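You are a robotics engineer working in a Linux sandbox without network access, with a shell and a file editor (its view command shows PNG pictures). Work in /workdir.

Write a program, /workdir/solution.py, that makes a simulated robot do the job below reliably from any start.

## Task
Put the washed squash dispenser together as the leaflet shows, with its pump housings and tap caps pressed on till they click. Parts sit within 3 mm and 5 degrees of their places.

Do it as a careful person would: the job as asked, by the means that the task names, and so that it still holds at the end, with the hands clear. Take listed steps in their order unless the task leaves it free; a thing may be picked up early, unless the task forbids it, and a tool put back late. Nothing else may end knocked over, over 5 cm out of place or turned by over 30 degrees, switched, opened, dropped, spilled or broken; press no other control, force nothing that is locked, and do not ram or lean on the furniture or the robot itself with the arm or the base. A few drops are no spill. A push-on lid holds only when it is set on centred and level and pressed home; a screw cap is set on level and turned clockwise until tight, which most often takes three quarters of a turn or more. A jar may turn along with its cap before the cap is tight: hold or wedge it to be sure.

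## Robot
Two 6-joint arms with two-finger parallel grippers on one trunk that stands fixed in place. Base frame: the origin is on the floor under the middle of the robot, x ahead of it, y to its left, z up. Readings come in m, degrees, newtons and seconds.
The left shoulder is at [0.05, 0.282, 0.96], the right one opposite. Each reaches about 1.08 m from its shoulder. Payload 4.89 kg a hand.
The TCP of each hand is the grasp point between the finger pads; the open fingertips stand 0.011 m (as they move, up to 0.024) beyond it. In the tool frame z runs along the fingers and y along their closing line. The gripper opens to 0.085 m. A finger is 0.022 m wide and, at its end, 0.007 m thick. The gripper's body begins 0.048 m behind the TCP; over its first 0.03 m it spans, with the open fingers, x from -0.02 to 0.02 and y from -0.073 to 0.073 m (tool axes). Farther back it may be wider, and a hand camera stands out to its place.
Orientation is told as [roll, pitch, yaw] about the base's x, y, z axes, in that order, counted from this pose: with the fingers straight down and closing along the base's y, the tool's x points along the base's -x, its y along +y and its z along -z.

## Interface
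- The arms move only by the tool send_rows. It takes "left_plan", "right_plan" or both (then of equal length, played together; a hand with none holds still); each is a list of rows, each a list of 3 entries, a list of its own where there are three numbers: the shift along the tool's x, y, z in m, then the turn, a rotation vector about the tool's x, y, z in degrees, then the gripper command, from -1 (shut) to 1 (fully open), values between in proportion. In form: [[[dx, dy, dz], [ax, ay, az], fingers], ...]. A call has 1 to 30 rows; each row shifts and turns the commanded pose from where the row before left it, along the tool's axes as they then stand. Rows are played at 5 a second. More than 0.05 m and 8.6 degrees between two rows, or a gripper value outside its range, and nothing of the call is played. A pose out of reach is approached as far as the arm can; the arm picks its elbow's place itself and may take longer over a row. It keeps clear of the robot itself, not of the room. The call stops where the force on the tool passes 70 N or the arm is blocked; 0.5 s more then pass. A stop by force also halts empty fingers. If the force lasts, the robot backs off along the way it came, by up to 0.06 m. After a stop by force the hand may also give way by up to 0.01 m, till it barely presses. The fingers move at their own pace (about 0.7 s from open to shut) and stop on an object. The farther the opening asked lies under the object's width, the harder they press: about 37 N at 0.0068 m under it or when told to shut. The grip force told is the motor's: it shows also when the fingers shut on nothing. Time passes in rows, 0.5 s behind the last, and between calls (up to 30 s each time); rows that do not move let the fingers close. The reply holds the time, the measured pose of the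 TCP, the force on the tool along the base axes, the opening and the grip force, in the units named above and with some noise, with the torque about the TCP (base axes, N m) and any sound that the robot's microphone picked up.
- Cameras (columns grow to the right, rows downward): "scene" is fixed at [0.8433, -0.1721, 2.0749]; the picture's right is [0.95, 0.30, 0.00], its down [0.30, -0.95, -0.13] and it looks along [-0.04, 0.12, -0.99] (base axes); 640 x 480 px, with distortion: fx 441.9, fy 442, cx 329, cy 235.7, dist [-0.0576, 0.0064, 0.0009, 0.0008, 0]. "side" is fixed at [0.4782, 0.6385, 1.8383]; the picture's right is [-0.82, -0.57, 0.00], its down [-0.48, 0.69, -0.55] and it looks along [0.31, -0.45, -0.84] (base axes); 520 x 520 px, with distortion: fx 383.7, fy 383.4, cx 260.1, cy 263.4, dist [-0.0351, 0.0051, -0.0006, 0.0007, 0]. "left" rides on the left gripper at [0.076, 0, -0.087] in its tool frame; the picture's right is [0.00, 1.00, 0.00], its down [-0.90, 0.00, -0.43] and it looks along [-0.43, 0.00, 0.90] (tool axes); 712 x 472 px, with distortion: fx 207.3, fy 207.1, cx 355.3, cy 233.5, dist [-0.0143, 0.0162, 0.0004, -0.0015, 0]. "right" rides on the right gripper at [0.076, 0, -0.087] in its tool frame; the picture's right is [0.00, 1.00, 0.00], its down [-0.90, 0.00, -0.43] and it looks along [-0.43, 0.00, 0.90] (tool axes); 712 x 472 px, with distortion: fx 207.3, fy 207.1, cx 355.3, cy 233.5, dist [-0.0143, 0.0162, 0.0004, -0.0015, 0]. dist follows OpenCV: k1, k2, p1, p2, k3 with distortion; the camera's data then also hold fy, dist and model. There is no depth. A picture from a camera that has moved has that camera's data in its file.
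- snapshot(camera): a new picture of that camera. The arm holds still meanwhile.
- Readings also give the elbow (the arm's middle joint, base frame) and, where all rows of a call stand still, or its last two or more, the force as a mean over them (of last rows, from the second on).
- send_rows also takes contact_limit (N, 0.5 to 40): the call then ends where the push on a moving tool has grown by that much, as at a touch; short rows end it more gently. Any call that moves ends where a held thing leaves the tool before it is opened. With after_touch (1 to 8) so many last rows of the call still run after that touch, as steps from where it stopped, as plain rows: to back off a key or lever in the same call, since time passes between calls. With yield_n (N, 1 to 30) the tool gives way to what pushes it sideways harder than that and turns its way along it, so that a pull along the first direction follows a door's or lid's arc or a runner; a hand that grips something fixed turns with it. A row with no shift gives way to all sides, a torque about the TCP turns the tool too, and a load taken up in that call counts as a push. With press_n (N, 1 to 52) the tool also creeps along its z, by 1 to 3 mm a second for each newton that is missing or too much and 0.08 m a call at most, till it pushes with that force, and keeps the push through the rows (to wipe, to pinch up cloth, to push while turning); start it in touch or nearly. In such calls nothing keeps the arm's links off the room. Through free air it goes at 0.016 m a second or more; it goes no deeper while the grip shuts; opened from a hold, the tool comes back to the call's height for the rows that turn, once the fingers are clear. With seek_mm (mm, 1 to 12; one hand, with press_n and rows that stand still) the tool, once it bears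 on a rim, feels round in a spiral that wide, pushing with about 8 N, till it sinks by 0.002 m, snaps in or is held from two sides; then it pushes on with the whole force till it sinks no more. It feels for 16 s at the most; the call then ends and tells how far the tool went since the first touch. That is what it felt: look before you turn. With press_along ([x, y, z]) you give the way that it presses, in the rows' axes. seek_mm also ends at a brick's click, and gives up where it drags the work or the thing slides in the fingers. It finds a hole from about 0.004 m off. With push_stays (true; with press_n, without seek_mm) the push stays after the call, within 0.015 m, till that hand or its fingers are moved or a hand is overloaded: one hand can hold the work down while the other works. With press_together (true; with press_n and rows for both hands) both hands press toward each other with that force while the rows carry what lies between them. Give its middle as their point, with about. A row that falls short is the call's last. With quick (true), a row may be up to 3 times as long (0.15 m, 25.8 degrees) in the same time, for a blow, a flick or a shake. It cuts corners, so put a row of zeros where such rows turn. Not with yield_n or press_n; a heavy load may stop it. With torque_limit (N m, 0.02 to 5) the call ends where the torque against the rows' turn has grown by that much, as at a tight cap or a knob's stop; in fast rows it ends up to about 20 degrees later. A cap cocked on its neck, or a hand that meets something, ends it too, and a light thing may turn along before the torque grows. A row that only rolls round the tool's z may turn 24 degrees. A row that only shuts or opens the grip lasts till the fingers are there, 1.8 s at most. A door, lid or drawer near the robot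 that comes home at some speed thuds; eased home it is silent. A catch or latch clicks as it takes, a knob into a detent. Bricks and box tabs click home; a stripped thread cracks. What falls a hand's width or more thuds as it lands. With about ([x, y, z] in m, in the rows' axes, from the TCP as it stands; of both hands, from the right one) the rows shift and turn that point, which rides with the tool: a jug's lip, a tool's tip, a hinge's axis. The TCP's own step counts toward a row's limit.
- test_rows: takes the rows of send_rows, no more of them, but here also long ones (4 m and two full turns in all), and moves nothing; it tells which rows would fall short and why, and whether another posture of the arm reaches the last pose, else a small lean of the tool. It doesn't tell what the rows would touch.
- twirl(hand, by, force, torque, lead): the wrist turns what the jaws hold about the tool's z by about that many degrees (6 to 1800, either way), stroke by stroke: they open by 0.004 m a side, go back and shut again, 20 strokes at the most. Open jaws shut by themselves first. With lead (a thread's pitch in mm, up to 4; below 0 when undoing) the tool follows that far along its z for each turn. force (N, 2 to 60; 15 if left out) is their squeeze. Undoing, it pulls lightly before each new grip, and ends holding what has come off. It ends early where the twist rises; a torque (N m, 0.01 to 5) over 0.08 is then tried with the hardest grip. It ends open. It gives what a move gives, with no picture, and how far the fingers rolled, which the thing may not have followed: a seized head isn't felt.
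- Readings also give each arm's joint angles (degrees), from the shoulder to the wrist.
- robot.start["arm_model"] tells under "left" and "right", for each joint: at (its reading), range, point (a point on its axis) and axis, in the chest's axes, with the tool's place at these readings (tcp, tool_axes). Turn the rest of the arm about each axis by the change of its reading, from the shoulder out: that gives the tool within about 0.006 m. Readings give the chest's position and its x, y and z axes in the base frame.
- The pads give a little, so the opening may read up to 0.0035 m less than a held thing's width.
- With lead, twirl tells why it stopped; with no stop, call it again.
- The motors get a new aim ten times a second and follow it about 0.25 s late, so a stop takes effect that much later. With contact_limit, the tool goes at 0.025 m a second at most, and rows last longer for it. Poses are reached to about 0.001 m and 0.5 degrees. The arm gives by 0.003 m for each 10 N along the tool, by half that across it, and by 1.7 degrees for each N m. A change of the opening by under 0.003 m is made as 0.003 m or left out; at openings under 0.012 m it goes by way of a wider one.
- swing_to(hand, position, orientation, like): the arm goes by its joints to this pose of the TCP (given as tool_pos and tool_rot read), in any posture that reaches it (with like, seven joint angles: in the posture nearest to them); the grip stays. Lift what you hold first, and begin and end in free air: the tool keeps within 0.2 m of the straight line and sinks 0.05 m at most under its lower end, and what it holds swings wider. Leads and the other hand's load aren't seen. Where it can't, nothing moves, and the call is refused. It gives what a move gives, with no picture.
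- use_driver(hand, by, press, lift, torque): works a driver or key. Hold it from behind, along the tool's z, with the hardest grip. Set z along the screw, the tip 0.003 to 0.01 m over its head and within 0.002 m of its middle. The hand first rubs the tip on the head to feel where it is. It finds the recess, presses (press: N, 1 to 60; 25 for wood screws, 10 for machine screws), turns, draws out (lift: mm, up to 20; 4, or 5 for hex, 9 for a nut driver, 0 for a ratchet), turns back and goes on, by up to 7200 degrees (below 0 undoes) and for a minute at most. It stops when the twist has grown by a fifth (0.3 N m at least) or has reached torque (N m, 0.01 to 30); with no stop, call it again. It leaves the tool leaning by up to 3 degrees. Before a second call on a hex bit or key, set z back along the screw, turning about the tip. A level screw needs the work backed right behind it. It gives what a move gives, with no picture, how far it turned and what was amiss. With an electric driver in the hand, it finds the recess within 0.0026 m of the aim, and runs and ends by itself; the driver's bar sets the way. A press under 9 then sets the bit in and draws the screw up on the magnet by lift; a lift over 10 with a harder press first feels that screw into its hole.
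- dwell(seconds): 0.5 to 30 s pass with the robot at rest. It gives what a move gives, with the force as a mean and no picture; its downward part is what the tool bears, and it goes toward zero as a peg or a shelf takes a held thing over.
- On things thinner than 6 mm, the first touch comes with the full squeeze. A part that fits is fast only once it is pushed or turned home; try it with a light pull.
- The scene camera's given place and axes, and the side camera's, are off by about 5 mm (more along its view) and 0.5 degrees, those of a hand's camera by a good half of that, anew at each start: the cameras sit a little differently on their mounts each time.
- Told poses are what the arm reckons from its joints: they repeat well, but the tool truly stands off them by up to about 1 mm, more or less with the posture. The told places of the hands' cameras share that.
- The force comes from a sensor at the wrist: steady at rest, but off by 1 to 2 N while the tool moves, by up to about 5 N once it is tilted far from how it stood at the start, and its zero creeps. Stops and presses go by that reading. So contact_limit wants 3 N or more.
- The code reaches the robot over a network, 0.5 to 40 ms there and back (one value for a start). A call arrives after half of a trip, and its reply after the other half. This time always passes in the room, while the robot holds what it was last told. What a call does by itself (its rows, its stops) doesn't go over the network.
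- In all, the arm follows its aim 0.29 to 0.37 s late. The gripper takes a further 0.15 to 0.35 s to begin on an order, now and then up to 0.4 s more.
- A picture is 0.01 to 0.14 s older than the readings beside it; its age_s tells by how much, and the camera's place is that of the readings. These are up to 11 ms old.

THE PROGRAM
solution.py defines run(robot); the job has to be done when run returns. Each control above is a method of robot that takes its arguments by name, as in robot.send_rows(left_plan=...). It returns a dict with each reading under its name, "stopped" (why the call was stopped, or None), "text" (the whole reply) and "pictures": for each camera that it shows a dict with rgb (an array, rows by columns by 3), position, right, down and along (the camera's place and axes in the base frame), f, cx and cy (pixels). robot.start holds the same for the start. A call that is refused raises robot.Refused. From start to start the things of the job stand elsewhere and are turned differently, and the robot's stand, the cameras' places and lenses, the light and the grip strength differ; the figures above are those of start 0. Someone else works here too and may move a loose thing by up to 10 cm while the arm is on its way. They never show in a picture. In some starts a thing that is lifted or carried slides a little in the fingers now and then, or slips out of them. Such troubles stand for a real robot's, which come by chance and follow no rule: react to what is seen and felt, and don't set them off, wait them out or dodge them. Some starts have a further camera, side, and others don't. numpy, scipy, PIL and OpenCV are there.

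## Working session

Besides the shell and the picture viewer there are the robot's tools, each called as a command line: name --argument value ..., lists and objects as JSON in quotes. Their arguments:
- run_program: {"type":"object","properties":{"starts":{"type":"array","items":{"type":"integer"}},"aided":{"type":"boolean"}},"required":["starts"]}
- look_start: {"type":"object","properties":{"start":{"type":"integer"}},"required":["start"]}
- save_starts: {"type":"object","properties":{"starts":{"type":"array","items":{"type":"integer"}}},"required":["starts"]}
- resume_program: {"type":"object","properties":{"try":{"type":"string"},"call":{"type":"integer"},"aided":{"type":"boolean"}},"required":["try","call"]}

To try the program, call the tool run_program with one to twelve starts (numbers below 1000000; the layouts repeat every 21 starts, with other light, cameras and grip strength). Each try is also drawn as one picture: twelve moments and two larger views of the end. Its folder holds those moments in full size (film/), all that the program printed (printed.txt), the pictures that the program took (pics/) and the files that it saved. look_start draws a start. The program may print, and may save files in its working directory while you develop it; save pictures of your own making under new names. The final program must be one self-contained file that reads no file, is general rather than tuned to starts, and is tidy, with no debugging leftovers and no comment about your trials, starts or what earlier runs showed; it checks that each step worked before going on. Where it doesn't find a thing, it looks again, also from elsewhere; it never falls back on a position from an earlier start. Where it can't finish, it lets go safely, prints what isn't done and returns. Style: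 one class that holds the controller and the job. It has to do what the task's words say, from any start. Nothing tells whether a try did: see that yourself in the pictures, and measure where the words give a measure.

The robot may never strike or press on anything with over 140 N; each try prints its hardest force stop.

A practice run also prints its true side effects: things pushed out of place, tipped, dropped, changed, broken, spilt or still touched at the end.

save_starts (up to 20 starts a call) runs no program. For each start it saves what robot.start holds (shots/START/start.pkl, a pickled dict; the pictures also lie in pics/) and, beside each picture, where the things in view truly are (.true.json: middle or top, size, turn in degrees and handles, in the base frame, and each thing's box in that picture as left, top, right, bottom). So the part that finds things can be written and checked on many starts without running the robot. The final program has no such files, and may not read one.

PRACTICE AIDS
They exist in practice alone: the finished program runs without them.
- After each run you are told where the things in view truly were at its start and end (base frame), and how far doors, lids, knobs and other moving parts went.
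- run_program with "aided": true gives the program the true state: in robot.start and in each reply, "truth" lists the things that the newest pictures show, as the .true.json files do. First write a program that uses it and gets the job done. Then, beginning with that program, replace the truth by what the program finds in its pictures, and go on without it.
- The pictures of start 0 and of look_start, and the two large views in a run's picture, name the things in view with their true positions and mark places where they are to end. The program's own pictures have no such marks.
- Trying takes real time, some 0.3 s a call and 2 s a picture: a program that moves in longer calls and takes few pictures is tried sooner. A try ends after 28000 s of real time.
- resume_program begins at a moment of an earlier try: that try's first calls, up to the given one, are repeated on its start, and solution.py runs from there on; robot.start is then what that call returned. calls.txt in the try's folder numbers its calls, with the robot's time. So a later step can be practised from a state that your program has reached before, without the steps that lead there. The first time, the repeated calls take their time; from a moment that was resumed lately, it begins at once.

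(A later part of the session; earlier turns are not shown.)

```bash
cd /workdir && cat src/a_geometry* src/b_outlines*
```

```text
"""Puts the squash dispenser together in the leaflet's order.

Each part is found with the hand cameras, gripped with the fingers leaning, measured in the hand,
lowered on to its seat by touch and checked there before the next one is fetched.
"""
from contextlib import suppress
from itertools import product
from types import SimpleNamespace as Record

import cv2
import numpy as np
from scipy.sparse import coo_matrix
from scipy.sparse.csgraph import dijkstra
from scipy.spatial import cKDTree
from scipy.spatial.transform import Rotation

MM = 0.001
UP = np.array([0.0, 0.0, 1.0])
TABLE = 0.74
SIDE = {"left": 1, "right": -1}

# ---------------------------------------------------------------- poses


def frame(position=(0, 0, 0), rotation=None):
    pose = np.eye(4)
    pose[:3, 3] = position
    if rotation is not None:
        pose[:3, :3] = rotation
    return pose


def turn(axes, degrees):
    return Rotation.from_euler(axes, degrees, degrees=True).as_matrix()


def spin(vector):
    return Rotation.from_rotvec(vector, degrees=True).as_matrix()


def spin_of(rotation):
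    return Rotation.from_matrix(rotation).as_rotvec(degrees=True)


def upright(position=(0, 0, 0), yaw=0.0):
    return frame(position, turn("z", yaw))


def shifted(poses, shift):
    poses = poses.copy()
    poses[..., :3, 3] += shift
    return poses


def inverse(pose):
    return np.linalg.inv(pose)


def apply(poses, points):
    return np.asarray(points) @ np.swapaxes(poses[..., :3, :3], -1, -2) + (
        poses[..., None, :3, 3] if poses.ndim > 2 else poses[:3, 3])


def yaw_of(pose):
    return np.degrees(np.arctan2(pose[1, 0], pose[0, 0]))


def tilt_of(poses):
    return np.degrees(np.arccos(np.clip(poses[..., 2, 2], -1, 1)))


def lies(pose):
    """Whether a part at this pose is on its side."""
    return tilt_of(pose) > 45


def apart(first, second):
    return np.linalg.norm(first[..., :3, 3] - second[..., :3, 3], axis=-1)


def angle_between(first, second):
    trace = (first[..., :3, :3] * second[..., :3, :3]).sum((-1, -2))
    return np.degrees(np.arccos(np.clip((trace - 1) / 2, -1, 1)))


# ---------------------------------------------------------------- arm and hand
# A posture is: pan (degrees), how far the forearm's end is out and up from the shoulder (m),
# and the wrist's pitch, swing and roll (degrees).

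FINGERS_DOWN = np.diag([-1.0, 1.0, -1.0])
UPPER_ARM, FOREARM, WRIST_ASIDE, WRIST_AHEAD, HAND = 0.425, 0.392, 0.134, 0.1, 0.242
STRETCH = UPPER_ARM + FOREARM
OPEN = 0.085
CAMERA_MOUNT = frame([0.0764, 0, -0.0868], turn("y", -25.57) @ turn("z", 90))


def leaning(heading, lean):
    """Tool axes with the camera towards the heading, the fingers leaning that way and closing level."""
    return turn("yz", [-lean, heading]) @ FINGERS_DOWN @ turn("z", 180)


def shoulder(hand):
    return np.array([0.06, 0.42 * SIDE[hand], 0.96])


def posture_for(hand, poses):
    x, y, z = (poses[..., :3, i] for i in range(3))
    wrist = poses[..., :3, 3] - HAND * z - shoulder(hand)
    radius = np.maximum(np.hypot(wrist[..., 0], wrist[..., 1]), WRIST_ASIDE)
    pan = np.arctan2(wrist[..., 1], wrist[..., 0]) + SIDE[hand] * np.arcsin(WRIST_ASIDE / radius)
    ahead = np.stack([np.cos(pan), np.sin(pan), 0 * pan], -1)
    left = np.cross(UP, ahead)
    axis = np.cross(z, left)
    axis /= np.linalg.norm(axis, axis=-1, keepdims=True) + 1e-9
    wrist = wrist - WRIST_AHEAD * axis
    pitch = np.arctan2(axis[..., 2], (axis * ahead).sum(-1))
    swing = np.arcsin(np.clip((z * left).sum(-1), -1, 1))
    roll = np.arctan2((axis * y).sum(-1), -(axis * x).sum(-1))
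    return np.stack([np.degrees(pan), (wrist * ahead).sum(-1), wrist[..., 2], *np.degrees([pitch, swing, roll])], -1)


def arm_at(hand, postures):
    """Tool poses for postures, and the corners of the arm from the elbow to the wrist."""
    pan, out, up, pitch, swing, roll = np.moveaxis(postures[..., None], -2, 0)
    pan, pitch, swing, roll = np.radians([pan, pitch, swing, roll])
    ahead = np.concatenate([np.cos(pan), np.sin(pan), 0 * pan], -1)
    left = np.cross(UP, ahead)
    span = np.hypot(out, up)
    lift = np.arctan2(out, up) - np.arccos(np.clip((span**2 + UPPER_ARM**2 - FOREARM**2) / (2 * span * UPPER_ARM), -1, 1))
    elbow = shoulder(hand) + UPPER_ARM * (ahead * np.sin(lift) + UP * np.cos(lift))
    first = shoulder(hand) + out * ahead + up * UP
    second = first - SIDE[hand] * WRIST_ASIDE * left
    axis = ahead * np.cos(pitch) + UP * np.sin(pitch)
    third = second + WRIST_AHEAD * axis
    z = (ahead * np.sin(pitch) - UP * np.cos(pitch)) * np.cos(swing) + left * np.sin(swing)
    x = -axis * np.cos(roll) - np.cross(z, axis) * np.sin(roll)
    poses = np.zeros(z.shape[:-1] + (4, 4))
    poses[..., :3, :] = np.stack([x, np.cross(z, x), z, third + HAND * z], -1)
    poses[..., 3, 3] = 1
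    return poses, np.stack([elbow, first, second, third], -2)


def strain(postures, spare=1.0):
    """The cost of postures that come near the arm's limits; endless where less than the spare is left."""
    pan, out, up, pitch, swing, roll = np.moveaxis(postures, -1, 0)
    room = np.stack([(STRETCH - 0.002 - np.hypot(out, up)) / 0.008, (out - 0.12) / 0.02, (70 - np.abs(pan)) / 3,
                     (65 - np.abs(pitch - 20)) / 3, (66 - np.abs(swing)) / 3, (169 - np.abs(roll)) / 3], -1)
    return np.where(room.min(-1) < spare, np.inf, (np.clip(1 - room / 6, 0, 1) ** 2).sum(-1))


def raised(posture, height):
    """The posture with the wrist that much higher, drawn in as far as the arm's length asks."""
    pan, out, up, *wrist = posture
    up = min(up + height, 0.9 * STRETCH)
    return np.array([pan, min(out, np.sqrt((STRETCH - 0.01) ** 2 - up**2)), up, *wrist])


def routes(start, end):
    """Postures to pass from start to end: arched more and more, then also drawn in or with the pan on its own."""
    arches = sorted(product((0, 0.05, 0.1, 0.16, 0.23, 0.3), repeat=2), key=sum)
    ends = [(raised(start, first), raised(end, last)) for first, last in arches]
    yield from ends
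    for scale, (a, b) in product(([1, 0.75, 1, 1, 1, 1], [1, 0.5, 1, 1, 1, 1]), ends):
        yield a, a * scale, b * scale, b
    for a, b in ends:
        yield a, np.r_[a[0], b[1:]], b
        yield a, np.r_[b[0], a[1:]], b


def through(hand, postures, step):
    """Postures a row apart on the straight legs between these ones."""
    path = []
    for start, end in zip(postures, postures[1:]):
        poses = arm_at(hand, np.linspace(start, end, 21))[0]
        rows = 20 * max(apart(poses[1:], poses[:-1]).max() / step, angle_between(poses[1:], poses[:-1]).max() / 8)
        path.extend(np.linspace(start, end, int(rows) + 2)[1:])


def swivel(hand, start, end):
    """How the tool turns between two poses, the way round that the wrist allows: by how many degrees about
    the vertical, and by which rotation vector of its own."""
    pan, *_, roll = posture_for(hand, end) - posture_for(hand, start)
    yaw = np.degrees(np.arctan2(end[1, 1], end[0, 1]) - np.arctan2(start[1, 1], start[0, 1]))
    yaw += 360 * round((pan - roll - yaw) / 360)
    return yaw, spin_of(start[:3, :3].T @ turn("z", -yaw) @ end[:3, :3])


def cheapest_chain(pairs, weights, count):
    """The nodes on the cheapest way from the first of so many to the second; none where they aren't joined."""
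    usable = np.isfinite(weights)
    graph = coo_matrix((weights[usable], tuple(pairs[usable].T)), (count, count))
    before = dijkstra(graph, directed=False, indices=1, return_predecessors=True)[1]
    chain = [0]
    while chain[-1] > 1 or len(chain) == 1:
        chain.append(before[chain[-1]])
    return chain if chain[-1] == 1 else []


def fingertip(gap):
    """How far the fingertips stand beyond the TCP at this opening."""
    return np.sqrt(0.0575**2 - (gap / 2 - 0.0055) ** 2) - 0.033


def pinch(point, heading, lean, gap):
    """The tool's pose with the point under the pads and the lowest finger corner level with it."""
    axes = leaning(heading, lean)
    edge = axes @ [-0.009 * np.clip(lean / 45, -1, 1), 0, fingertip(gap)]
    corner = axes @ [-0.011 * np.sign(lean), 0, fingertip(gap)]
    return frame(np.array(point) - [edge[0], edge[1], corner[2]], axes)


def hand_blocks(gap):
    """Convex pieces that cover the gripper as its own camera sees it (tool axes)."""
    y, tip = gap / 2 / MM, fingertip(gap) / MM
    outlines = [(12, [(y, tip), (y + 8, tip), (y + 8, tip - 38), (y, tip - 38)]),
                (8, [(y + 6, tip - 6), (y + 14, tip - 12), (y + 15, tip - 38), (y + 28, tip - 46), (y + 6, tip - 50)]),
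                (19, [(y + 1, tip - 42), (y + 13, tip - 38), (y + 16, tip - 46), (20, -80), (5, -75)]),
                (14, [(y + 18, tip - 46), (y + 31, tip - 45), (max(y + 30, 60), -75), (y + 18, -75)]),
                (20, [(0, -48), (24, -48), (30, -75), (0, -75)])]
    return [np.array([(x, side * b, c) for x in (-half, half) for b, c in points]) * MM
            for half, points in outlines for side in (-1, 1)]


def finger_balls(gap):
    """Balls (x, y, z, radius in tool axes) that fill the two fingers."""
    y, tip = gap / 2 / MM, fingertip(gap) / MM
    balls = [(x, y + 4, tip - back, 4) for x in (-7.5, 7.5) for back in (3.5, 14, 25, 36)]
    balls += [(0, y + 6, tip - 15, 8), (0, y + 8, tip - 30, 9)]
    return np.array([(x, side * b, c, r) for x, b, c, r in balls for side in (-1, 1)]) * MM


def body_balls(gap):
    """Balls that fill the rest of the hand: knuckles, palm, camera and shaft."""
    y, tip = gap / 2 / MM, fingertip(gap) / MM
    pairs = [(x, b, c, r) for x in (-8, 8) for b, c, r in
             ((y + 10, tip - 48, 11), (y + 24, tip - 51, 9), (max(y + 20, 48), -72, 12), (32, -74, 14), (12, -62, 14))]
    pairs += [(x, 10, c, 13) for x in (-49, -36) for c in (-90, -108)] + [(0, 12, -105, 34)]
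    middle = [(81, 0, -97, 22), (55, 0, -112, 16), (0, 0, -135, 41), (0, 0, -170, 44), (0, 0, -205, 52)]
    return np.array([(x, side * b, c, r) for x, b, c, r in pairs for side in (-1, 1)] + middle) * MM


# ---------------------------------------------------------------- solids (mm, in the part's frame)


def box(colour, half_x, half_y, low, high, at=(0, 0), radius=0, wall=np.inf):
    return Record(colour=colour, centre=np.array([*at, (low + high) / 2]) * MM, radius=radius * MM, wall=wall * MM,
                  half=np.array([half_x, half_y, (high - low) / 2]) * MM)


def rod(colour, radius, low, high, at=(0, 0), wall=np.inf):
    return box(colour, 0, 0, low, high, at, radius, wall)


def distance(solid, points):
    """Signed distance from points to a solid."""
    x, y, z = np.moveaxis(np.abs(points - solid.centre) - solid.half, -1, 0)
    flat = np.hypot(np.maximum(x, 0), np.maximum(y, 0)) + np.minimum(np.maximum(x, y), 0) - solid.radius
    flat = np.maximum(flat, -flat - solid.wall)
    return np.hypot(np.maximum(flat, 0), np.maximum(z, 0)) + np.minimum(np.maximum(flat, z), 0)


def skin(solid, spacing=0.03):
    """Points that are spread over a solid, its corners included."""
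    x, y, z = (np.linspace(-half, half, int(np.ceil(2 * half / spacing)) + 1) for half in solid.half)
    if solid.radius:
        angles = np.linspace(0, 2 * np.pi, 12, endpoint=False)
        return solid.centre + [(solid.radius * np.cos(a), solid.radius * np.sin(a), c) for a in angles for c in z]
    return solid.centre + list(product(x, y, z))


# ---------------------------------------------------------------- outlines (mm, in the part's frame)
# An edge is (points, tangents, outward directions, channel); eye is the camera's place.

HUBS = (63, -63)
TAP = (-128, 0)
BOWL_MIDDLE = (-21, 0)


def ring(radius, z, colour, inward=False, at=(0, 0), keep=None):
    angle = np.linspace(0, 2 * np.pi, int(np.clip(2.5 * radius, 20, 64)), endpoint=False)
    out = np.c_[np.cos(angle), np.sin(angle), 0 * angle]
    points = np.array([*at, z]) + radius * out
    chosen = np.ones(len(out), bool) if keep is None else keep(points, -out if inward else out)
    return points[chosen], np.cross(UP, out)[chosen], (-out if inward else out)[chosen], colour


def stroke(a, b, out, colour, count=16):
    a, b = np.array(a, float), np.array(b, float)
    along = np.linspace(0.08, 0.92, count)[:, None]
    return (a + (b - a) * along, np.tile((b - a) / np.linalg.norm(b - a), (count, 1)),
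            np.tile(np.array(out, float), (count, 1)), colour)


def facing(eye, wanted=True):
    return lambda points, out: (((eye - points) * out).sum(1) > 0) == wanted


def flanks(eye, radius, low, high, colour, at=(0, 0)):
    """The two straight sides of a cylinder's silhouette."""
    away = eye[:2] - at
    if np.linalg.norm(away) * (high - low) < 4 * np.linalg.norm(eye - [*at, high]) or np.linalg.norm(away) < 1.5 * radius:
        return []
    edges = []
    for side in (-1, 1):
        angle = np.arctan2(away[1], away[0]) + side * np.arccos(radius / np.linalg.norm(away))
        out = np.array([np.cos(angle), np.sin(angle), 0])
        foot = np.array([*at, 0]) + radius * out
        edges.append(stroke(foot + low * UP, foot + high * UP, out, colour, 6))
    return edges


def drum(eye, radius, low, high, colour):
    return [ring(radius, high, colour, keep=facing(eye, eye[2] < high)),
            ring(radius, low, colour, keep=facing(eye, eye[2] > low))] + flanks(eye, radius, low, high, colour)


def slab(eye, half_x, half_y, low, high, colour, centre=0.0):
    edges = []
    for out, along in (((1, 0), (0, 1)), ((-1, 0), (0, 1)), ((0, 1), (1, 0)), ((0, -1), (1, 0))):
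        middle = np.array(out) * (half_x, half_y) + (centre, 0)
        reach = np.array(along) * (half_x, half_y)
        z = low if (eye[:2] - middle) @ out > 0 else high
        edges.append(stroke([*(middle - reach), z], [*(middle + reach), z], [*out, 0], colour,
                            int(8 + reach.sum() / 4)))
    return edges


def offset(edges, eye, shift):
    return [(points + shift, *rest) for points, *rest in edges(eye - shift)]


def clear_of(eye, edges, radius, low, high, colour):
    """The edges without what a drum hides of them, and without what is lost against it in its own colour."""
    kept = []
    for points, tangents, outs, shade in edges:
        rays = points - eye
        first, last = np.clip(np.sort((np.array([low, high]) - eye[2]) / rays[:, 2:]), 0, 2 if shade == colour else 0.99).T
        nearest = np.clip(-rays[:, :2] @ eye[:2] / (rays[:, :2] ** 2).sum(1), first, last)
        clear = (first == last) | (np.hypot(*(eye[:2] + nearest[:, None] * rays[:, :2]).T) > radius)
        kept.append((points[clear], tangents[clear], outs[clear], shade))
    return kept


def drums(*sections, mouths=()):
    """The outline from any side of one drum, or two on one axis, with the mouths (radius, z) of their bores."""
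    def edges(eye):
        found = [drum(eye, *section) for section in sections]
        if len(sections) > 1:
            found = [clear_of(eye, own, *other) for own, other in zip(found, sections[::-1])]
        return sum(found, []) + [ring(radius, z, sections[0][3], True) for radius, z in mouths
                                 if (eye[2] - z if z else -eye[2]) > 0.6 * np.hypot(*eye[:2])]
    return edges


def seal_edges(eye):
    near, far = (9, 0.5) if eye[2] > 5 else (0.5, 9)
    return drum(eye, 29, 0.5, 9.3, "red") + [ring(23.1, near, "red", True, keep=facing(eye, False)),
                                             ring(23.1, far, "red", True, keep=facing(eye))]


def seated_seal_edges(eye):
    return clear_of(eye, drum(eye, 29.2, 0.5, 9.3, "red"), 24, 10, 30, "light")


def bush_edges(eye):
    return [ring(5.95, 14, "white"), ring(3.2, 14, "white", True)]


def shaded_bush_edges(eye):
    return [ring(6, 14, "any"), ring(3.6, 0, "any", True)]


def seated_bush_edges(eye):
    return [ring(5.95, 14, "any"), ring(3.8, 14, "white", True)]


def impeller_edges(eye):
    return drum(eye, 17.9, 0, 6.5, "dark")


def housing_edges(eye):
    return drum(eye, 25.3, 0.3, 27.3, "blue") + [ring(6.3, 40, "blue", True)]


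def tube_edges(eye):
    return [ring(6, 64, "white"), ring(3.8, 64, "white", True)] + flanks(eye, 6, 20, 60, "white")


def piston_edges(eye):
    return ([ring(5.9, 44, "white", keep=facing(eye, False)), ring(6.8, 0.5, "red", keep=facing(eye))]
            + flanks(eye, 6, 24, 44, "white") + flanks(eye, 6.8, 0, 22, "red"))


def cap_edges(eye):
    return drum(eye, 16.8, 0, 24, "dark") + drum(eye, 9.7, 24, 30, "red")


def pan_edges(eye):
    return slab(eye, 28, 105, 0.5, 21.7, "dark")


def grid_edges(eye):
    return slab(eye, 23.5, 100.5, 0, 17, "steel")


def grid_top_edges(eye):
    return slab(eye, 23.5, 100.5, 17, 17, "steel")


def lid_edges(eye):
    return slab(eye, 71.7, 58.7, 7.7, 10, "dark")


def tap_edges(eye):
    return [ring(12.3, 44, "white", at=TAP), ring(7.5, 44, "white", True, at=TAP)]


def filled_tap_edges(eye):
    return [ring(12.3, 44, "white", at=TAP)] + flanks(eye, 12.3, 24, 44, "white", TAP)


def rim_edges(eye):
    return slab(eye, 70.2, 56.7, 134.7, 134.7, "white", BOWL_MIDDLE[0])


def bowl_edges(eye):
    return [ring(35, 9.7, "light", keep=facing(eye, False)), ring(29.6, 9.7, "light", True)] + tap_edges(eye) + rim_edges(eye)


def base_edges(eye, housings=()):
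    """housings: the sides (y) of the hubs that a housing hides."""
    edges = []
    for y in HUBS:
        edges += offset(housing_edges, eye, [0, y, 159.5]) if y in housings else [ring(21.8, 163, "light", at=(0, y))]
    if eye[0] < 50:
        edges.append(stroke([55.4, -115, 133.5], [55.4, 115, 133.5], [1, 0, 0], "dark", 30))
    z = 0 if eye[0] < -171 else 10
    if eye[0] < -80:
        edges.append(stroke([-171.4, -128, z], [-171.4, 128, z], [-1, 0, 0], "dark", 30))
    for side in (-1, 1):
        if side * eye[1] < 120:
            edges.append(stroke([-85, side * 129, 139], [45, side * 129, 139], [0, side, 0], "dark", 20))
        if eye[0] < -100:
            z = 0 if side * eye[1] > 130 else 10
            edges.append(stroke([-171, side * 130.4, z], [-105, side * 130.4, z], [0, side, 0], "dark", 10))
    return edges


# Straight edges of one open finger and the palm: two ends, the outward direction and the number of samples.
GRIPPER_LINES = [
    ((12.09, -71.54, -59.43), (12.11, -73.58, -43.15), (0.7, -0.7, -0.1), 16),
    ((-11.56, -59.94, -55.39), (-11.58, -61.69, -41.83), (-0.5, 0.8, 0.1), 12),
    ((17.04, -39.35, -54.9), (16.9, -30.83, -64.94), (0.2, -0.7, -0.6), 12),
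    ((16.66, -30.55, -46.85), (16.7, -21.04, -57.95), (0.0, 0.8, 0.7), 12),
    ((-9.12, -41.9, 3.91), (-9.94, -42.29, -25.84), (-0.4, 0.9, 0.0), 12),
    ((7.1, -42.06, 10.6), (-6.6, -42.23, 10.95), (0.0, 0.9, 0.4), 6),
    ((11.85, -47.55, 7.58), (10.74, -42.38, 8.99), (0.8, 0.0, 0.6), 5),
    ((7.38, -55.86, -10.14), (7.2, -56.02, -21.95), (0.6, -0.8, 0.0), 6),
    ((7.48, -66.29, -32.35), (6.66, -61.72, -29.75), (0.7, -0.2, 0.7), 6),
    ((10.01, -14.39, -47.32), (9.82, -8.0, -47.19), (0.5, 0.0, 0.9), 6),
    ((9.91, -6.28, -47.7), (9.72, -1.28, -48.94), (0.4, 0.2, 0.9), 5),
]


def gripper_edges(eye):
    return [stroke(*(np.array(line[:3]) * [1, side, 1]), "dark", line[3]) for line in GRIPPER_LINES for side in (-1, 1)]
```

```bash
cd /workdir && cat src/c_parts* src/d_cameras*
```

```text
# ---------------------------------------------------------------- the parts
# The base's frame lies on the table between the hubs with x to the back; a bowl's lies in its hole.

ROUND = 0
LEANS = {40: 0.0, 32: 0.2, 48: 0.3, 24: 0.6, 55: 0.8, 14: 1.2, -15: 1.4, -24: 1.0, -32: 1.0, -40: 1.2}


def pinches(rest, point, heading, width, extra=0.0, room=16):
    """The grasps, in the part's frame, for a pinch at this point of a part that rests like this.
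    extra: what they cost beyond their lean. room: how much wider than the part the fingers come."""
    point, width = np.array(point) * MM, width * MM
    return [Record(width=width, opening=min(OPEN, width + room * MM), cost=cost + extra, pivot=inverse(rest) @ upright(point, heading),
                   tool=inverse(rest) @ pinch(point, heading, lean, width)) for lean, cost in LEANS.items()]


def askew_cost(grasp, degrees):
    """The wider a part is, the less readily it turns between the fingers; and they need room to come askew."""
    return np.inf if degrees * MM > 1.15 * (grasp.opening - grasp.width) else degrees / 12 * (0.5 + (grasp.width / 0.02) ** 2)


def stance(rest, grips, period, askew=(0,)):
    """A way in which a part rests. grips: point, heading and width of each pinch. period: the turn after which
    it looks the same. askew: by how much the fingers may be turned on it, as it turns between them."""
    grasps = [grasp for grip in grips for grasp in pinches(rest, *grip)]
    yaws = list(product(range(0, 360, period or 10), askew))
    return Record(rest=rest, grasps=grasps, turns=np.array([inverse(rest) @ upright(yaw=yaw + more) @ rest for yaw, more in yaws]),
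                  turn_costs=np.array([[askew_cost(grasp, abs(more)) for _, more in yaws] for grasp in grasps]))


def resting(sort, axes):
    """The pose of a part that is turned like this, with its middle over the origin and its lowest point level with it."""
    return frame(-axes @ sort.middle - ((sort.skin - sort.middle) @ axes[2]).min() * UP, axes)


def tipped(sort, tilt):
    """The stance of a round part that is tipped so far: it is pinched across its axis or, on its side, also end to end."""
    rest, length = resting(sort, turn("y", tilt)), 2 * sort.middle[2] / MM
    holds = [((0, point[1], z), 0, width, abs(4 * z / length - 2)) for (point, _, width), z in product(sort.grips, sort.holds)]
    if abs(tilt - 90) < 10:
        holds.append(((0, 0, length / 2), 90, length, 2))
    grips = []
    for point, heading, *more in holds:
        x, y, z = apply(rest, np.array(point) * MM) / MM
        grips += [((x, y, max(1.8, z - 6)), heading + back, *more) for back in (0, 180)]
    if tilt == 180:
        return stance(rest, grips, ROUND)
    return stance(rest, grips, 180 if sort.reversible and tilt == 90 else 360, (0, -18, 18) if 35 < tilt < 145 else (0, -18, 18, -36, 36))


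def stance_at(sort, pose):
    """The stance of a part at this pose, and the pose turned about the part's axis to agree with it."""
    if sort.period:
        return sort.standing, pose
    middle, axis = apply(pose, sort.middle), pose[:3, 2] * (-1 if sort.reversible and pose[2, 2] < 0 else 1)
    tilt = np.degrees(np.arccos(np.clip(axis[2], -1, 1)))
    axes = turn("yz", [tilt, np.degrees(np.arctan2(axis[1], axis[0]))])
    shape = sort.standing if tilt < 15 else tipped(sort, 180 if tilt > 165 else 90 if abs(tilt - 90) < 4 else tilt)
    return shape, frame(middle - axes @ sort.middle, axes)


def middle_of(part):
    return apply(part.pose, part.kind.middle)


def stands(part):
    """Whether a part stands level on the table."""
    return not part.seat and tilt_of(part.pose) < 1 and part.pose[2, 3] < TABLE + part.kind.foot + 0.003


def kind(name, solids, edges=None, period=ROUND, grips=(), parent="base", seats=(), rim=0, askew=(0,), **more):
    """A sort of part and how it is fitted; lengths are given in mm.

    period, grips, askew: its stance when it stands. foot: its height over the table then.
    outline: its edges from any side. tilts: how far it may be tipped after a fall. holds: the heights on it
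    at which it is then pinched. reversible: its ends are alike. halfway: the tilt and height at which it is
    let go where one grasp can't stand it up.
    seats: its places in the parent's frame. rim: how far over the seat it first meets it when off centre.
    play: its room to the sides there. above: how high over the seat it arrives. aside: how far it is held
    aside to see the seat. guide: the parent's edges that show the seat. force: the hardest push that it gets.
    slant: the sideways share of that push. probe: the push that tells a tight fit from the rim.
    clicks: it is home when it snaps. shoulders: the gap and height at which two fingertips can push it down.
    sink: how far they push it beyond the place where it is let go. plain: its outline shows wherever it is held."""
    more = {"play": 0.5, "above": 35, "aside": 30, "guide": None, "force": 6, "slant": 0.0, "probe": 3, "clicks": False,
            "shoulders": None, "sink": 0, "foot": 0, "held_edges": edges, "seated_edges": edges, "outline": edges,
            "tilts": (0,), "holds": (), "reversible": False, "halfway": (90, 3), "heavy": False, "plain": False, **more}
    more.update({key: more[key] * MM for key in ("play", "above", "aside", "sink", "foot")})
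    points, standing = np.vstack([skin(solid) for solid in solids]), stance(frame(), grips, period, askew)
    middle = np.r_[solids[0].centre[:2], points[:, 2].max() / 2]
    return Record(name=name, solids=solids, edges=edges, period=period, parent=parent, standing=standing, grasps=standing.grasps,
                  seats=[frame(np.array(seat) * MM) for seat in seats], rim=rim * MM, turns=standing.turns[::len(askew)],
                  skin=points, size=np.hypot(*points[:, :2].T).max(), grips=grips,
                  middle=middle, bulk=np.linalg.norm(points - middle, axis=1).max(), **more)


def on_hubs(z):
    return [(0, y, z) for y in HUBS]


BASE = kind("base", [box("", 76, 130, 0, 135, (-21, 0)), box("dark", 113, 130, 0, 19, (-58, 0))]
            + [box("", 65, 4.5, 135, 142, (-20, y)) for y in (125, 0, -125)]
            + [rod("pale", 22, 135, 165, (0, y)) for y in HUBS], base_edges, 360)
RACK = kind("rack", [box("blue", 20, 50, 0, 3)] + [rod("", 10, 0, 20, (0, y)) for y in (25, -25)], period=180)
PAN = kind("drip pan", [box("dark", 28, 105, 0, 22)], pan_edges, 180,
           [((0, y, 11), 0, 3) for y in (103.5, -103.5)], seats=[(-132, 0, 12)], rim=7, play=0.9, force=5, tilts=(0, 20))
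GRID = kind("drip grid", [box("pale", 23.5, 100.5, 0, 17), box("", 11, 7, 17, 31)], grid_edges, 180,
            [((0, 0, 20), 0, 14)], seats=[(-132, 0, 16)], rim=18, play=0.9, above=45, plain=True,
            outline=grid_top_edges, tilts=(0, 20))
SEAL = kind("bowl seal", [rod("red", 29, 0, 10, wall=6)], seal_edges,
            grips=[((0, y, 5), 0, 6) for y in (25.5, -25.5)], seats=on_hubs(160), rim=5,
            seated_edges=seated_seal_edges, force=7, probe=7, shoulders=(47, 10), sink=25,
            tilts=(0, 20, 40, 60, 80), holds=(5,), reversible=True)
BUSH = kind("pump bush", [rod("pale", 6, 0, 14)], bush_edges, grips=[((0, 0, 4), 0, 12)],
            seats=on_hubs(165), rim=15, held_edges=shaded_bush_edges, seated_edges=seated_bush_edges, force=30, probe=12,
            outline=drums((6, 0, 14, "white"), mouths=[(3.2, 0), (3.2, 14)]), tilts=(0, 45, 90), holds=(10, 12), reversible=True)
IMPELLER = kind("impeller", [rod("dark", 18, 0, 12)], impeller_edges, grips=[((0, 0, 3), 0, 36)],
                seats=on_hubs(165), rim=14, force=35, probe=17, shoulders=(18, 7),
                outline=drums((17.9, 0, 7, "any")),
                tilts=(0, 25, 50, 75, 105, 130, 155, 180), holds=(4,), halfway=(50, 11))
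HOUSING = kind("pump housing", [rod("blue", 25.7, 0, 28), rod("", 10.3, 28, 41)], housing_edges,
               grips=[((0, 0, 8), 0, 51.5)], seats=on_hubs(160), rim=5, above=40, force=55, probe=20,
               clicks=True, shoulders=(25, 28), tilts=(0, 25, 55, 90, 115, 140, 180), holds=(16,),
               outline=drums((25.3, 0.3, 27.3, "blue"), (10.2, 27.3, 41, "blue"), mouths=[(6.3, 40)]))
TUBE = kind("spray tube", [rod("pale", 6, 0, 64)], tube_edges, grips=[((0, 0, 25), 0, 12)], parent="pump housing",
            seats=[(0, 0, 26.5)], rim=14, play=0.4, guide=housing_edges, foot=5, force=30, probe=12,
            outline=drums((6, 0, 64, "white"), mouths=[(3.8, 0), (3.8, 64)]), tilts=(0, 30, 60, 78, 90), holds=(36, 47, 58), reversible=True)
BOWL = kind("dispenser bowl", [box("", 70, 57, 0, 135, BOWL_MIDDLE), rod("", 12.4, 0, 44, TAP), box("", 14, 7, 0, 18, (-104, 0))],
            bowl_edges, 360,
            [((-21, y, 115), heading, 3) for y in (55.5, -55.5) for heading in (0, 180)]
            + [((x, 0, 115), heading, 3) for x in (47.5, -89.5) for heading in (90, -90)],
            seats=on_hubs(135), rim=10, play=0.8, above=128, heavy=True, plain=True)
PISTON = kind("tap piston", [rod("red", 7, 0, 22), rod("pale", 6, 22, 45)], piston_edges, grips=[((0, 0, 36), 0, 12)],
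              parent="dispenser bowl", seats=[(*TAP, 12)], rim=32, above=50, guide=tap_edges,
              outline=drums((6.8, 0, 22, "red"), (6, 22, 45, "white")), tilts=(0, 55, 75, 90, 110, 130, 180), holds=(35.5,))
CAP = kind("tap cap", [rod("dark", 17, 0, 24.5), rod("red", 10, 24.5, 31)], cap_edges, grips=[((0, 0, 5), 0, 34)],
           parent="dispenser bowl", seats=[(*TAP, 38)], rim=6, guide=filled_tap_edges, force=50, slant=0.8, clicks=True,
           outline=drums((16.8, 0, 24, "dark"), (9.7, 24, 30, "red")), tilts=(0, 25, 55, 90, 130, 180), holds=(16,))
LID = kind("bowl lid", [box("dark", 72, 59, 0, 10), box("", 30, 7, 10, 29)], lid_edges, 180,
           [((0, 0, 15), 90, 60), ((0, 0, 15), 0, 14), *(((x, 0, 15), 0, 14, 1.5, 60) for x in (-15, 0, 15))],
           parent="dispenser bowl", seats=[(*BOWL_MIDDLE, 127.3)], askew=(0, -20, 20, -38, 38),
           rim=7.7, play=0.7, aside=90, guide=rim_edges, force=10, plain=True, tilts=(0, 15))

LEAFLET_ORDER = (PAN, GRID, SEAL, SEAL, BUSH, BUSH, IMPELLER, IMPELLER, HOUSING, HOUSING, TUBE, TUBE,
                 BOWL, BOWL, PISTON, PISTON, CAP, CAP, LID, LID)
SEARCH_ORDER = (BOWL, LID, PAN, GRID, HOUSING, TUBE, RACK, SEAL, CAP, IMPELLER, PISTON, BUSH)

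# What the arms keep out of: in the base's frame the leaflet, the table, the wall, its shelf and the pins ...
LEAFLET = kind("leaflet", [box("", 200, 320, 0, 110, (380, 440)), box("", 170, 320, 0, 320, (410, 440))])
ROOM = ([box("", 450, 700, -300, 0, (120, 0)), box("", 1500, 100, -700, 2000, (0, -950)), box("", 400, 200, -700, 480, (-975, -785))]
        + [rod("", 3, 165, 180, (0, y)) for y in HUBS] + LEAFLET.solids)
# ... and in the robot's frame its trunk and the arm that rests.
TRUNK = box("", 160, 160, 0, 1700)
RESTING_ARM = {hand: box("", 330, 140, 950, 1500, (180, -350 * SIDE[hand])) for hand in SIDE}


# ---------------------------------------------------------------- cameras

# Each channel is a mix of red, green and blue in which a part stands out from what lies round it.
CHANNELS = {"dark": (-0.5, -0.5, 0), "light": (0.33, 0.33, 0.33), "any": (0.33, 0.33, 0.33),
            "white": (0, 0, 1), "red": (1, -1.3, 0), "blue": (-0.55, 0, 1), "steel": (-1.1, 0, 1.6)}


def make_view(picture, pose):
    rgb = np.asarray(picture["rgb"])
    return Record(rgb=rgb, pose=pose, focal=np.array([picture["f"], picture.get("fy", picture["f"])]),
                  centre=np.array([picture["cx"], picture["cy"]]), dist=np.array(picture.get("dist", [0.0] * 5)),
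                  free=np.ones(rgb.shape[:2], np.uint8), channels={})


def project(view, points):
    local = (points - view.pose[:3, 3]) @ view.pose[:3, :3]
    depth = np.maximum(local[..., 2], 1e-3)
    x, y = local[..., 0] / depth, local[..., 1] / depth
    r2 = np.minimum(x * x + y * y, 5.0)
    k1, k2, p1, p2, k3 = view.dist
    gain = 1 + r2 * (k1 + r2 * (k2 + r2 * k3))
    bent = np.stack([x * gain + 2 * p1 * x * y + p2 * (r2 + 2 * x * x),
                     y * gain + p1 * (r2 + 2 * y * y) + 2 * p2 * x * y], -1)
    return np.clip(bent * view.focal + view.centre, -5000, 5000)


def sample(image, pixels, mode=cv2.INTER_LINEAR):
    grid = pixels.astype(np.float32).reshape(-1, pixels.shape[-2], 2)
    values = cv2.remap(image, grid, None, mode, borderMode=cv2.BORDER_CONSTANT, borderValue=0)
    return values.reshape(pixels.shape[:-1] + image.shape[2:])


def cover(view, points, margin=3):
    """Mark the convex hull of these points as hiding what lies behind it."""
    hull = cv2.convexHull(project(view, points).astype(np.int32))
    cv2.fillConvexPoly(view.free, hull, 0)
    cv2.polylines(view.free, [hull], True, 0, 2 * margin + 1)


def hide(things, views):
    for thing, view in product(things, views):
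        for solid in thing.kind.solids:
            cover(view, apply(thing.pose, skin(solid, 1)), 1)


def without(things, views):
    """Copies of the views in which these things are hidden."""
    views = [Record(**{**vars(view), "free": view.free.copy(), "channels": {}}) for view in views]
    hide(things, views)
    return views


def channel(view, name):
    if name not in view.channels:
        mix = view.rgb.astype(np.float32) @ np.array(CHANNELS[name], np.float32)
        view.channels[name] = cv2.GaussianBlur(mix, (0, 0), 0.6)
    return view.channels[name]


def outline_in(view, edges, pose):
    """Each edge of a part at this pose: its points, their pixels, the outward normals there and its channel."""
    for points, tangents, outs, colour in edges(apply(inverse(pose), view.pose[:3, 3]) / MM):
        if len(points):
            pixels, ahead, outside = (project(view, apply(pose, (points + 0.1 * step) * MM)) for step in (0, tangents, outs))
            normal = (ahead - pixels)[:, ::-1] * [-1, 1]
            normal *= np.where((normal * (outside - pixels)).sum(1) < 0, -1, 1)[:, None]
            yield points * MM, pixels, normal / (np.linalg.norm(normal, axis=1, keepdims=True) + 1e-12), colour


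def match_edges(view, edges, pose, reach):
    """For each visible outline point the nearest strong edge along its normal in the picture."""
    steps = np.arange(-reach - 1, reach + 1.01, 0.25)
    found = []
    for points, pixels, normal, colour in outline_in(view, edges, pose):
        seen = sample(view.free, pixels, cv2.INTER_NEAREST) > 0
        if not seen.any():
            continue
        points, pixels, normal = points[seen], pixels[seen], normal[seen]
        along = normal[:, ::-1] * [-1, 1]
        line = pixels[:, None] + steps[:, None] * normal[:, None]
        profile = sum(sample(channel(view, colour), line + k * along[:, None], cv2.INTER_CUBIC) for k in (-1, 0, 1)) / 3
        drop = profile[:, :-4] - profile[:, 4:]
        if colour == "any":
            drop = np.abs(drop)
        before, here, after = drop[:, :-2], drop[:, 1:-1], drop[:, 2:]
        merit = here * ((here >= before) & (here > after)) * np.exp(-0.5 * (steps[3:-3] / reach) ** 2)
        best = np.arange(len(merit)), merit.argmax(1)
        offset = steps[3:-3][best[1]] + 0.125 * (before - after)[best] / np.minimum((before - 2 * here + after)[best], -1e-6)
        strength = np.where(merit[best] > 0, here[best], 0)
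        found.append(np.c_[points, pixels + np.clip(offset, -reach - 1, reach + 1)[:, None] * normal, normal, strength])
    return np.vstack(found) if found else np.zeros((0, 8))


def fit(edges, views, guess, spread, reaches=(5, 3, 2, 1.5), pivot=frame()):
    """Move a part from the guess till its outline lies on the edges in the views.

    spread: how far the guess may be off along (mm) and about (degrees) the axes of the pivot, a frame
    on the part. reaches: how far edges are sought in each round (pixels)."""
    def moved(x):
        return guess @ pivot @ frame(x[:3] * MM, spin(x[3:])) @ inverse(pivot)

    def misses(x):
        pose = moved(x)
        return np.concatenate([((project(view, apply(pose, m[:, :3])) - m[:, 3:5]) * m[:, 5:7]).sum(1)
                               for view, m in zip(views, matches)])

    x, stiffness = np.zeros(6), 1 / np.maximum(spread, 1e-3) ** 2
    for reach in reaches:
        matches = [match_edges(view, edges, moved(x), reach) for view in views]
        if sum(map(len, matches)) < 8:
            return Record(pose=guess, score=0.0, count=0)
        strength = np.concatenate([m[:, 7] for m in matches])
        trust = np.clip((strength - 2) / 10, 0, 1)
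        miss = misses(x)
        slope = np.stack([(misses(x + 1e-3 * step) - miss) / 1e-3 for step in np.eye(6)], 1)
        change = np.zeros(6)
        for width in np.geomspace(reach, max(0.35, reach / 6), 6):
            weight = trust / (1 + ((miss + slope @ change) / width) ** 2) / max(1.0, reach / 2) ** 2
            normal = slope.T @ (slope * weight[:, None]) + np.diag(stiffness)
            change = -np.linalg.solve(normal, slope.T @ (weight * miss) + stiffness * x)
        x = x + change
    good = (np.abs(misses(x)) < 0.8) & (strength > 4)
    return Record(pose=moved(x), score=good.mean(), count=int(good.sum()))
```

```bash
cd /workdir && cat src/e_finder*
```

```text
def camera_mount(picture):
    """Where a hand's camera truly sits, from how it sees the open fingers."""
    seen = fit(gripper_edges, [make_view(picture, CAMERA_MOUNT)], np.eye(4), [3, 3, 3, 0.3, 0.3, 0.3], (20, 14, 8, 4, 2, 1.5))
    return inverse(seen.pose) @ CAMERA_MOUNT


# ---------------------------------------------------------------- finding parts on the table

COLOURS = ("red", "blue", "dark", "pale")


def plane(area, cell, z=0.0, border=0):
    """A grid of points at the height z over an area and so many cells beyond it."""
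    counts = [int(half / cell) + border for half in area.half]
    x, y = np.meshgrid(*(cell * np.arange(-count, count + 1) for count in counts), indexing="ij")
    return apply(area.pose, np.stack([x, y, np.full_like(x, z)], -1).reshape(-1, 3)).reshape(*x.shape, 3)


def tell_colours(view, table):
    """Note for each pixel how far it is red, blue, dark or pale beside the wood of the table."""
    levels = np.log(cv2.GaussianBlur(view.rgb.astype(np.float32), (0, 0), 0.6) + 12)
    pixels = project(view, plane(table, 0.01))
    wood = sample(levels, pixels)[sample(view.free, pixels, cv2.INTER_NEAREST) > 0]
    wood = wood if len(wood) > 20 else levels.reshape(-1, 3)
    warmth = wood[:, 0] - wood[:, 2]
    r, g, b = np.moveaxis(levels - np.median(wood[warmth >= np.median(warmth)], 0), -1, 0)
    red = np.clip((r - g - 0.1) / 0.35, 0, 1)
    blue = np.clip((b - r - 0.55) / 0.4, 0, 1)
    grey = np.clip((b - r - 0.1) / 0.17, 0, 1) * (1 - blue)
    dim, black = (np.clip((-(r + g + b) / 3 - start) / 0.35, 0, 1) for start in (0.15, 0.5))
    dark = np.maximum(dim * grey, black * (1 - red) * (1 - blue))
    view.colours = np.stack([red, blue, dark, grey * (1 - black)], -1).astype(np.float32)


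def colours_at(views, points):
    """For a grid of points: how far the views agree on each colour, and how far one of them rules it out."""
    total, weights, absent = 0, 1e-6, 0
    for view in views:
        pixels = project(view, points)
        seen, colours = sample(view.free, pixels, cv2.INTER_NEAREST)[..., None], sample(view.colours, pixels)
        weight = seen / ((points - view.pose[:3, 3]) ** 2).sum(-1, keepdims=True)
        total, weights = total + weight * colours, weights + weight
        absent = np.maximum(absent, seen * (1 - colours))
    return Record(present=np.float32(total / weights), absent=np.float32(np.where(weights > 1e-3, absent, 0.6)))


def candidates(sort, views, area, count, rest):
    """Likely poses in the area, with their scores: there each of the part's solids is filled with
    its colour, and that colour ends round it. rest: how the part lies on the table."""
    corners = apply(rest, sort.skin)
    size = np.hypot(corners[:, 0], corners[:, 1]).max()
    cell = 0.002 if size < 0.04 else 0.004
    period = 360 if lies(rest) else sort.period
    yaws = np.arange(0, max(period, 1), np.degrees(2.5 * cell / size))
    heights = corners[:, 2].min() + np.ptp(corners[:, 2]) * np.array([0.1, 0.54, 0.9])
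    border = int(size / cell) + 6
    layers = [colours_at(views, plane(area, cell, z, border)) for z in heights]
    near = np.stack([plane(Record(pose=np.eye(4), half=(0, 0)), cell, z, border) for z in heights])

    def share(images, masks):
        return sum(cv2.filter2D(image, -1, mask / masks.sum())[border:-border, border:-border]
                   for image, mask in zip(images, masks) if mask.any())

    def match(solid, points):
        colour, depth = COLOURS.index(solid.colour), distance(solid, points) / cell
        inside = np.clip(0.5 - depth, 0, 1)
        round_it = (np.abs(depth - 2.8) < 1.3) * (inside.max((1, 2), keepdims=True) > 0.5)
        hiding = {other.colour for other in sort.solids if other.colour and other.centre[2] >= solid.centre[2]}
        shown = {name: share([layer.present[..., COLOURS.index(name)] for layer in layers], inside) for name in hiding}
        in_sight = np.maximum(1 + shown[solid.colour] - sum(shown.values()), 0.25)
        return shown[solid.colour] / in_sight * share([layer.absent[..., colour] for layer in layers], 1.0 * round_it) ** 2

    places = plane(area, cell)
    for sector in np.array_split(yaws, max(1, period // 60)):
        scores = [np.min([match(solid, apply(inverse(upright(yaw=yaw) @ rest), near))
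                          for solid in sort.solids if solid.colour], 0) for yaw in sector]
        best, which = np.max(scores, 0), np.argmax(scores, 0)
        for _ in range(count):
            at = np.unravel_index(best.argmax(), best.shape)
            yield Record(score=best[at], pose=upright(places[at], yaw_of(area.pose) + sector[which[at]]) @ rest)
            best[np.linalg.norm(places - places[at], axis=-1) < max(size, 0.015)] = -1


def ring_votes(views, points, cell, inner, outer):
    """For a grid of points: how well the views show a pale ring with these radii round each."""
    spokes = plane(Record(pose=frame(), half=(outer, outer)), cell, border=2)[..., :2]
    radii = np.linalg.norm(spokes, axis=-1, keepdims=True) + 1e-9
    rise, fall = (np.exp(-((radii - radius) / cell) ** 2) for radius in (inner, outer))
    template = spokes / radii * (rise / rise.sum() - fall / fall.sum())
    votes, weights = 0, 3
    for view in views:
        pixels = project(view, points)
        weight = cv2.erode(sample(view.free, pixels, cv2.INTER_NEAREST), None) / ((points - view.pose[:3, 3]) ** 2).sum(-1)
        slopes = np.array(np.gradient(sample(channel(view, "white"), pixels)))
        votes, weights = votes + weight * slopes / np.sqrt((slopes**2).sum(0) + 9), weights + weight
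    return np.float32(sum(cv2.filter2D(votes[axis] / weights, -1, template[..., axis]) for axis in (0, 1)))


def bowl_candidates(views, area, count, cell=0.002, border=70):
    """Likely poses of the clear bowls, by the collar round their hole and the mouth of their tap."""
    collars = ring_votes(views, plane(area, cell, 0.0097), cell, 0.0296, 0.035)
    taps = ring_votes(views, plane(area, cell, 0.044, border), cell, 0.0075, 0.0123)
    places, yaws = plane(area, cell), np.radians(np.arange(360))
    for _ in range(count):
        at = np.unravel_index(collars.argmax(), collars.shape)
        circle = np.add(at, border) + TAP[0] * MM / cell * np.c_[np.cos(yaws), np.sin(yaws)]
        tap = sample(taps, circle[:, ::-1])
        yield Record(score=collars[at] * tap.max() / 2, pose=upright(places[at], yaw_of(area.pose) + tap.argmax()))
        collars[np.linalg.norm(places - places[at], axis=-1) < 0.06] = -1


def fit_resting(sort, views, guess, slack, **options):
    """Fit a part that rests squarely on the table. slack: how far it may be from the guess (mm, degrees)."""
    yaw = slack if sort.period else np.degrees(slack * MM / sort.bulk) if lies(guess) else 0.01
    return fit(sort.outline if lies(guess) else sort.edges, views, guess, [slack, slack, 0.5, 0.01, 0.01, yaw],
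               pivot=inverse(guess) @ frame(apply(guess, sort.middle)), **options)


def fit_stray(sort, views, guess):
    """Fit a part that may rest in any way."""
    tilt = np.degrees(4 * MM / sort.bulk) + 4
    found = fit(sort.outline, views, guess, [4, 4, 4, tilt, tilt, 4 if sort.period else 0.01], (8, 5, 3, 2, 1.5), frame(sort.middle))
    found.pose = shifted(found.pose, max(0, TABLE - apply(found.pose, sort.skin)[:, 2].min()) * UP)
    return found


def find(sort, views, area, count=1, fallen_too=False):
    """The best poses of a sort of part on the table, by its colours and its outline together."""
    searches = [bowl_candidates(views, area, count + 2) if sort is BOWL else candidates(sort, views, area, count + 2, frame(sort.foot * UP))]
    if fallen_too and 90 in sort.tilts and not sort.period:
        searches.append(candidates(sort, views, area, count + 2, resting(sort, turn("y", 90))))
    found = [each for search in searches for each in sorted(search, key=lambda each: -each.score)[:count + 8]]
    for each in found if sort.edges else ():
        outline = fit_resting(sort, views, each.pose, 4)
        each.pose, each.score = outline.pose, each.score * outline.score
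    return best_of(sort, found)[:count]


def best_of(sort, found):
    """The finds, the best first, without those that overlap a better one."""
    chosen = []
    for each in sorted(found, key=lambda each: -each.score):
        if not any(overlap(sort, each.pose, other.pose) for other in chosen):
            chosen.append(each)
    return chosen


def overlap(sort, first, second):
    body = sort.solids[0]
    axis = np.linspace(body.centre * [1, 1, 0], body.centre * [1, 1, 0] + sort.skin[:, 2].max() * UP, 7)
    gaps = apply(first, axis)[:, None, :2] - apply(second, axis)[:, :2]
    return np.linalg.norm(gaps, axis=-1).min() < 1.9 * (body.half[:2].min() + body.radius)


# ---------------------------------------------------------------- finding a part that has fallen


def heights(things, points):
    """How high over the table the things reach at each of these points."""
    tops = np.zeros(points.shape[:-1])
    for thing in things:
        local = apply(inverse(thing.pose), points)
        for solid in thing.kind.solids if not lies(thing.pose) else ():
            local[..., 2] = solid.centre[2]
            tops = np.maximum(tops, (distance(solid, local) < 0) * (thing.pose[2, 3] + solid.centre[2] + solid.half[2] - TABLE))
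    return tops


def in_sight(view, base, points):
    """Whether the view shows these points, past the gripper and the base."""
    rays = np.linspace(points, view.pose[:3, 3], 16)
    clear = distance(BASE.solids[0], apply(inverse(base.pose), rays)).min(0) > -0.004
    return clear & (sample(view.free, project(view, points), cv2.INTER_NEAREST) > 0)


def slopes(view, colour, blur):
    """For each pixel the way in which a channel falls, at about full length wherever there is an edge."""
    if (colour, blur) not in view.channels:
        fall = -np.stack(np.gradient(cv2.GaussianBlur(channel(view, colour), (0, 0), blur))[::-1], -1)
        view.channels[colour, blur] = fall * view.free[..., None] / np.hypot(np.linalg.norm(fall, axis=-1, keepdims=True), 2.5 / blur)
    return view.channels[colour, blur]


def edge_votes(sort, view, pose, shifts, blur):
    """How well the view shows the outline of a part at the pose when that is shifted by each of these."""
    votes = []
    for points, _, normal, colour in outline_in(view, sort.outline, pose):
        fall = sample(slopes(view, colour, blur), project(view, apply(pose, points[::2]) + shifts[:, None]))
        outward = (fall * normal[::2]).sum(-1)
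        votes.append(2 * outward**2 - (fall**2).sum(-1) if colour == "any" else outward)
    return np.hstack(votes).mean(1)


def attitudes(sort, step):
    """The ways in which a part may be turned after a fall, so many degrees apart about the vertical."""
    for tilt in sort.tilts:
        for side in range(0, 360, 90) if sort.period and tilt else (0,):
            period = sort.period or (1 if tilt in (0, 180) else 180 if tilt == 90 and sort.reversible else 360)
            for yaw in np.arange(0, period, step):
                yield turn("zyz", [side, tilt, yaw])


def stray_candidates(sort, views, things, area):
    """For each way in which a part may be turned, its likeliest pose in a small area, let down on what is there."""
    cell = np.clip(sort.bulk / 7, 0.002, 0.01)
    border = int(sort.bulk / cell) + 2
    ground, places = heights(things, plane(area, cell, border=border)), plane(area, cell)
    middles = (places + (ground[border:-border, border:-border, None] + sort.middle[2]) * UP).reshape(-1, 3)
    centre = middles.mean(0)
    sights = [(view, in_sight(view, things[0], middles), np.linalg.norm(view.pose[:3, 3] - centre)) for view in views]
    sights = sorted(sights, key=lambda sight: -sight[1].mean() / sight[2])[:5]
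    for axes in attitudes(sort, np.degrees(2.2 * cell / sort.bulk)):
        rest = resting(sort, axes)
        points = apply(rest, sort.skin)
        cells = np.round(points[:, :2] / cell).astype(int) + border
        lift = np.max([ground[i:i + len(places), j:j + len(places)] - z for (i, j), z in zip(cells, points[:, 2])], 0)
        pose, shifts = frame(centre, area.pose[:3, :3]) @ rest, (places + lift[..., None] * UP).reshape(-1, 3) - centre
        votes = sum(seen * edge_votes(sort, view, pose, shifts, round(0.6 * cell * view.focal[0] / far + 0.3, 1)) for view, seen, far in sights)
        votes = votes / (sum(seen for _, seen, _ in sights) + 1)
        yield Record(score=votes.max(), pose=shifted(pose, shifts[votes.argmax()]))


def vanes_agree(views, pose):
    """Whether close views of an impeller at this pose show eight vanes on its upper face, or none on the lower one."""
    angles, verdicts = np.linspace(0, 2 * np.pi, 96, endpoint=False), []
    for view in views:
        eye = apply(inverse(pose), view.pose[:3, 3])
        rings = [np.c_[radius * np.cos(angles), radius * np.sin(angles), np.full(96, 11.5 * (eye[2] > 0))] for radius in (10.5, 12.5, 14.5)]
        pixels = project(view, apply(pose, np.array(rings) * MM))
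        if np.linalg.norm(eye) < min(0.28, abs(eye[2]) / 0.8) and sample(view.free, pixels, cv2.INTER_NEAREST).all():
            waves = np.abs(np.fft.rfft(np.log(sample(channel(view, "light"), pixels, cv2.INTER_CUBIC).mean(0) + 5))) / 48
            verdicts.append((np.hypot(waves[8], waves[16]) > max(0.012, 1.8 * waves[[5, 6, 10, 11, 12, 13, 14, 19, 20]].mean())) == (eye[2] > 0))
    return 2 * sum(verdicts) >= len(verdicts)


def rated(sort, views, found):
    """A fit with its score lowered where the edges are faint or point the wrong way, or an impeller's face disagrees."""
    votes = np.mean([edge_votes(sort, view, found.pose, np.zeros((1, 3)), 0.7) for view in views] or [0])
    return Record(pose=found.pose, score=found.score * votes * (sort is not IMPELLER or vanes_agree(views, found.pose)))


def find_stray(sort, views, things, guess, tiles=0):
    """The best poses of a part that rests in any way on the table or on the things, of which the base is the first.
    It is sought at the guess and so many tiles round it."""
    half, found = 0.035 + sort.bulk / 4, []
    for shift in product(range(-tiles, tiles + 1), repeat=2):
        middle = apply(guess, sort.middle) + things[0].pose[:3, :2] @ shift * 2 * half
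        area = Record(pose=frame([*middle[:2], TABLE], things[0].pose[:3, :3]), half=(half, half))
        found += sorted(stray_candidates(sort, views, things, area), key=lambda each: -each.score)[:12 if tiles else 30]
    fits = []
    for pose in [guess] + [each.pose for each in sorted(found, key=lambda each: -each.score)[:50]]:
        showing = [view for view in views if in_sight(view, things[0], apply(pose, [sort.middle]))]
        fits.append(rated(sort, showing, fit_stray(sort, showing, pose)))
    return best_of(sort, fits)


def squared(sort, views, found):
    """The find made to rest squarely on the table where the views bear that out about as well."""
    pose = stance_at(sort, found.pose)[1]
    tilt = 0 if sort.period else 90 * round(tilt_of(pose) / 90)
    place = [*apply(pose, sort.middle)[:2], TABLE + np.clip(pose[2, 3] - TABLE, 0, sort.foot * (tilt == 0))]
    square = upright(place, np.degrees(np.arctan2(-pose[0, 1], pose[1, 1]))) @ resting(sort, turn("y", tilt))
    near = np.abs(apply(square, sort.skin) - apply(pose, sort.skin))[:, 2].max() < 0.0035
    square = rated(sort, views, fit_resting(sort, views, square, 3))
    return Record(pose=square.pose, score=max(square.score, found.score)) if near or square.score > 0.9 * found.score else found
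```

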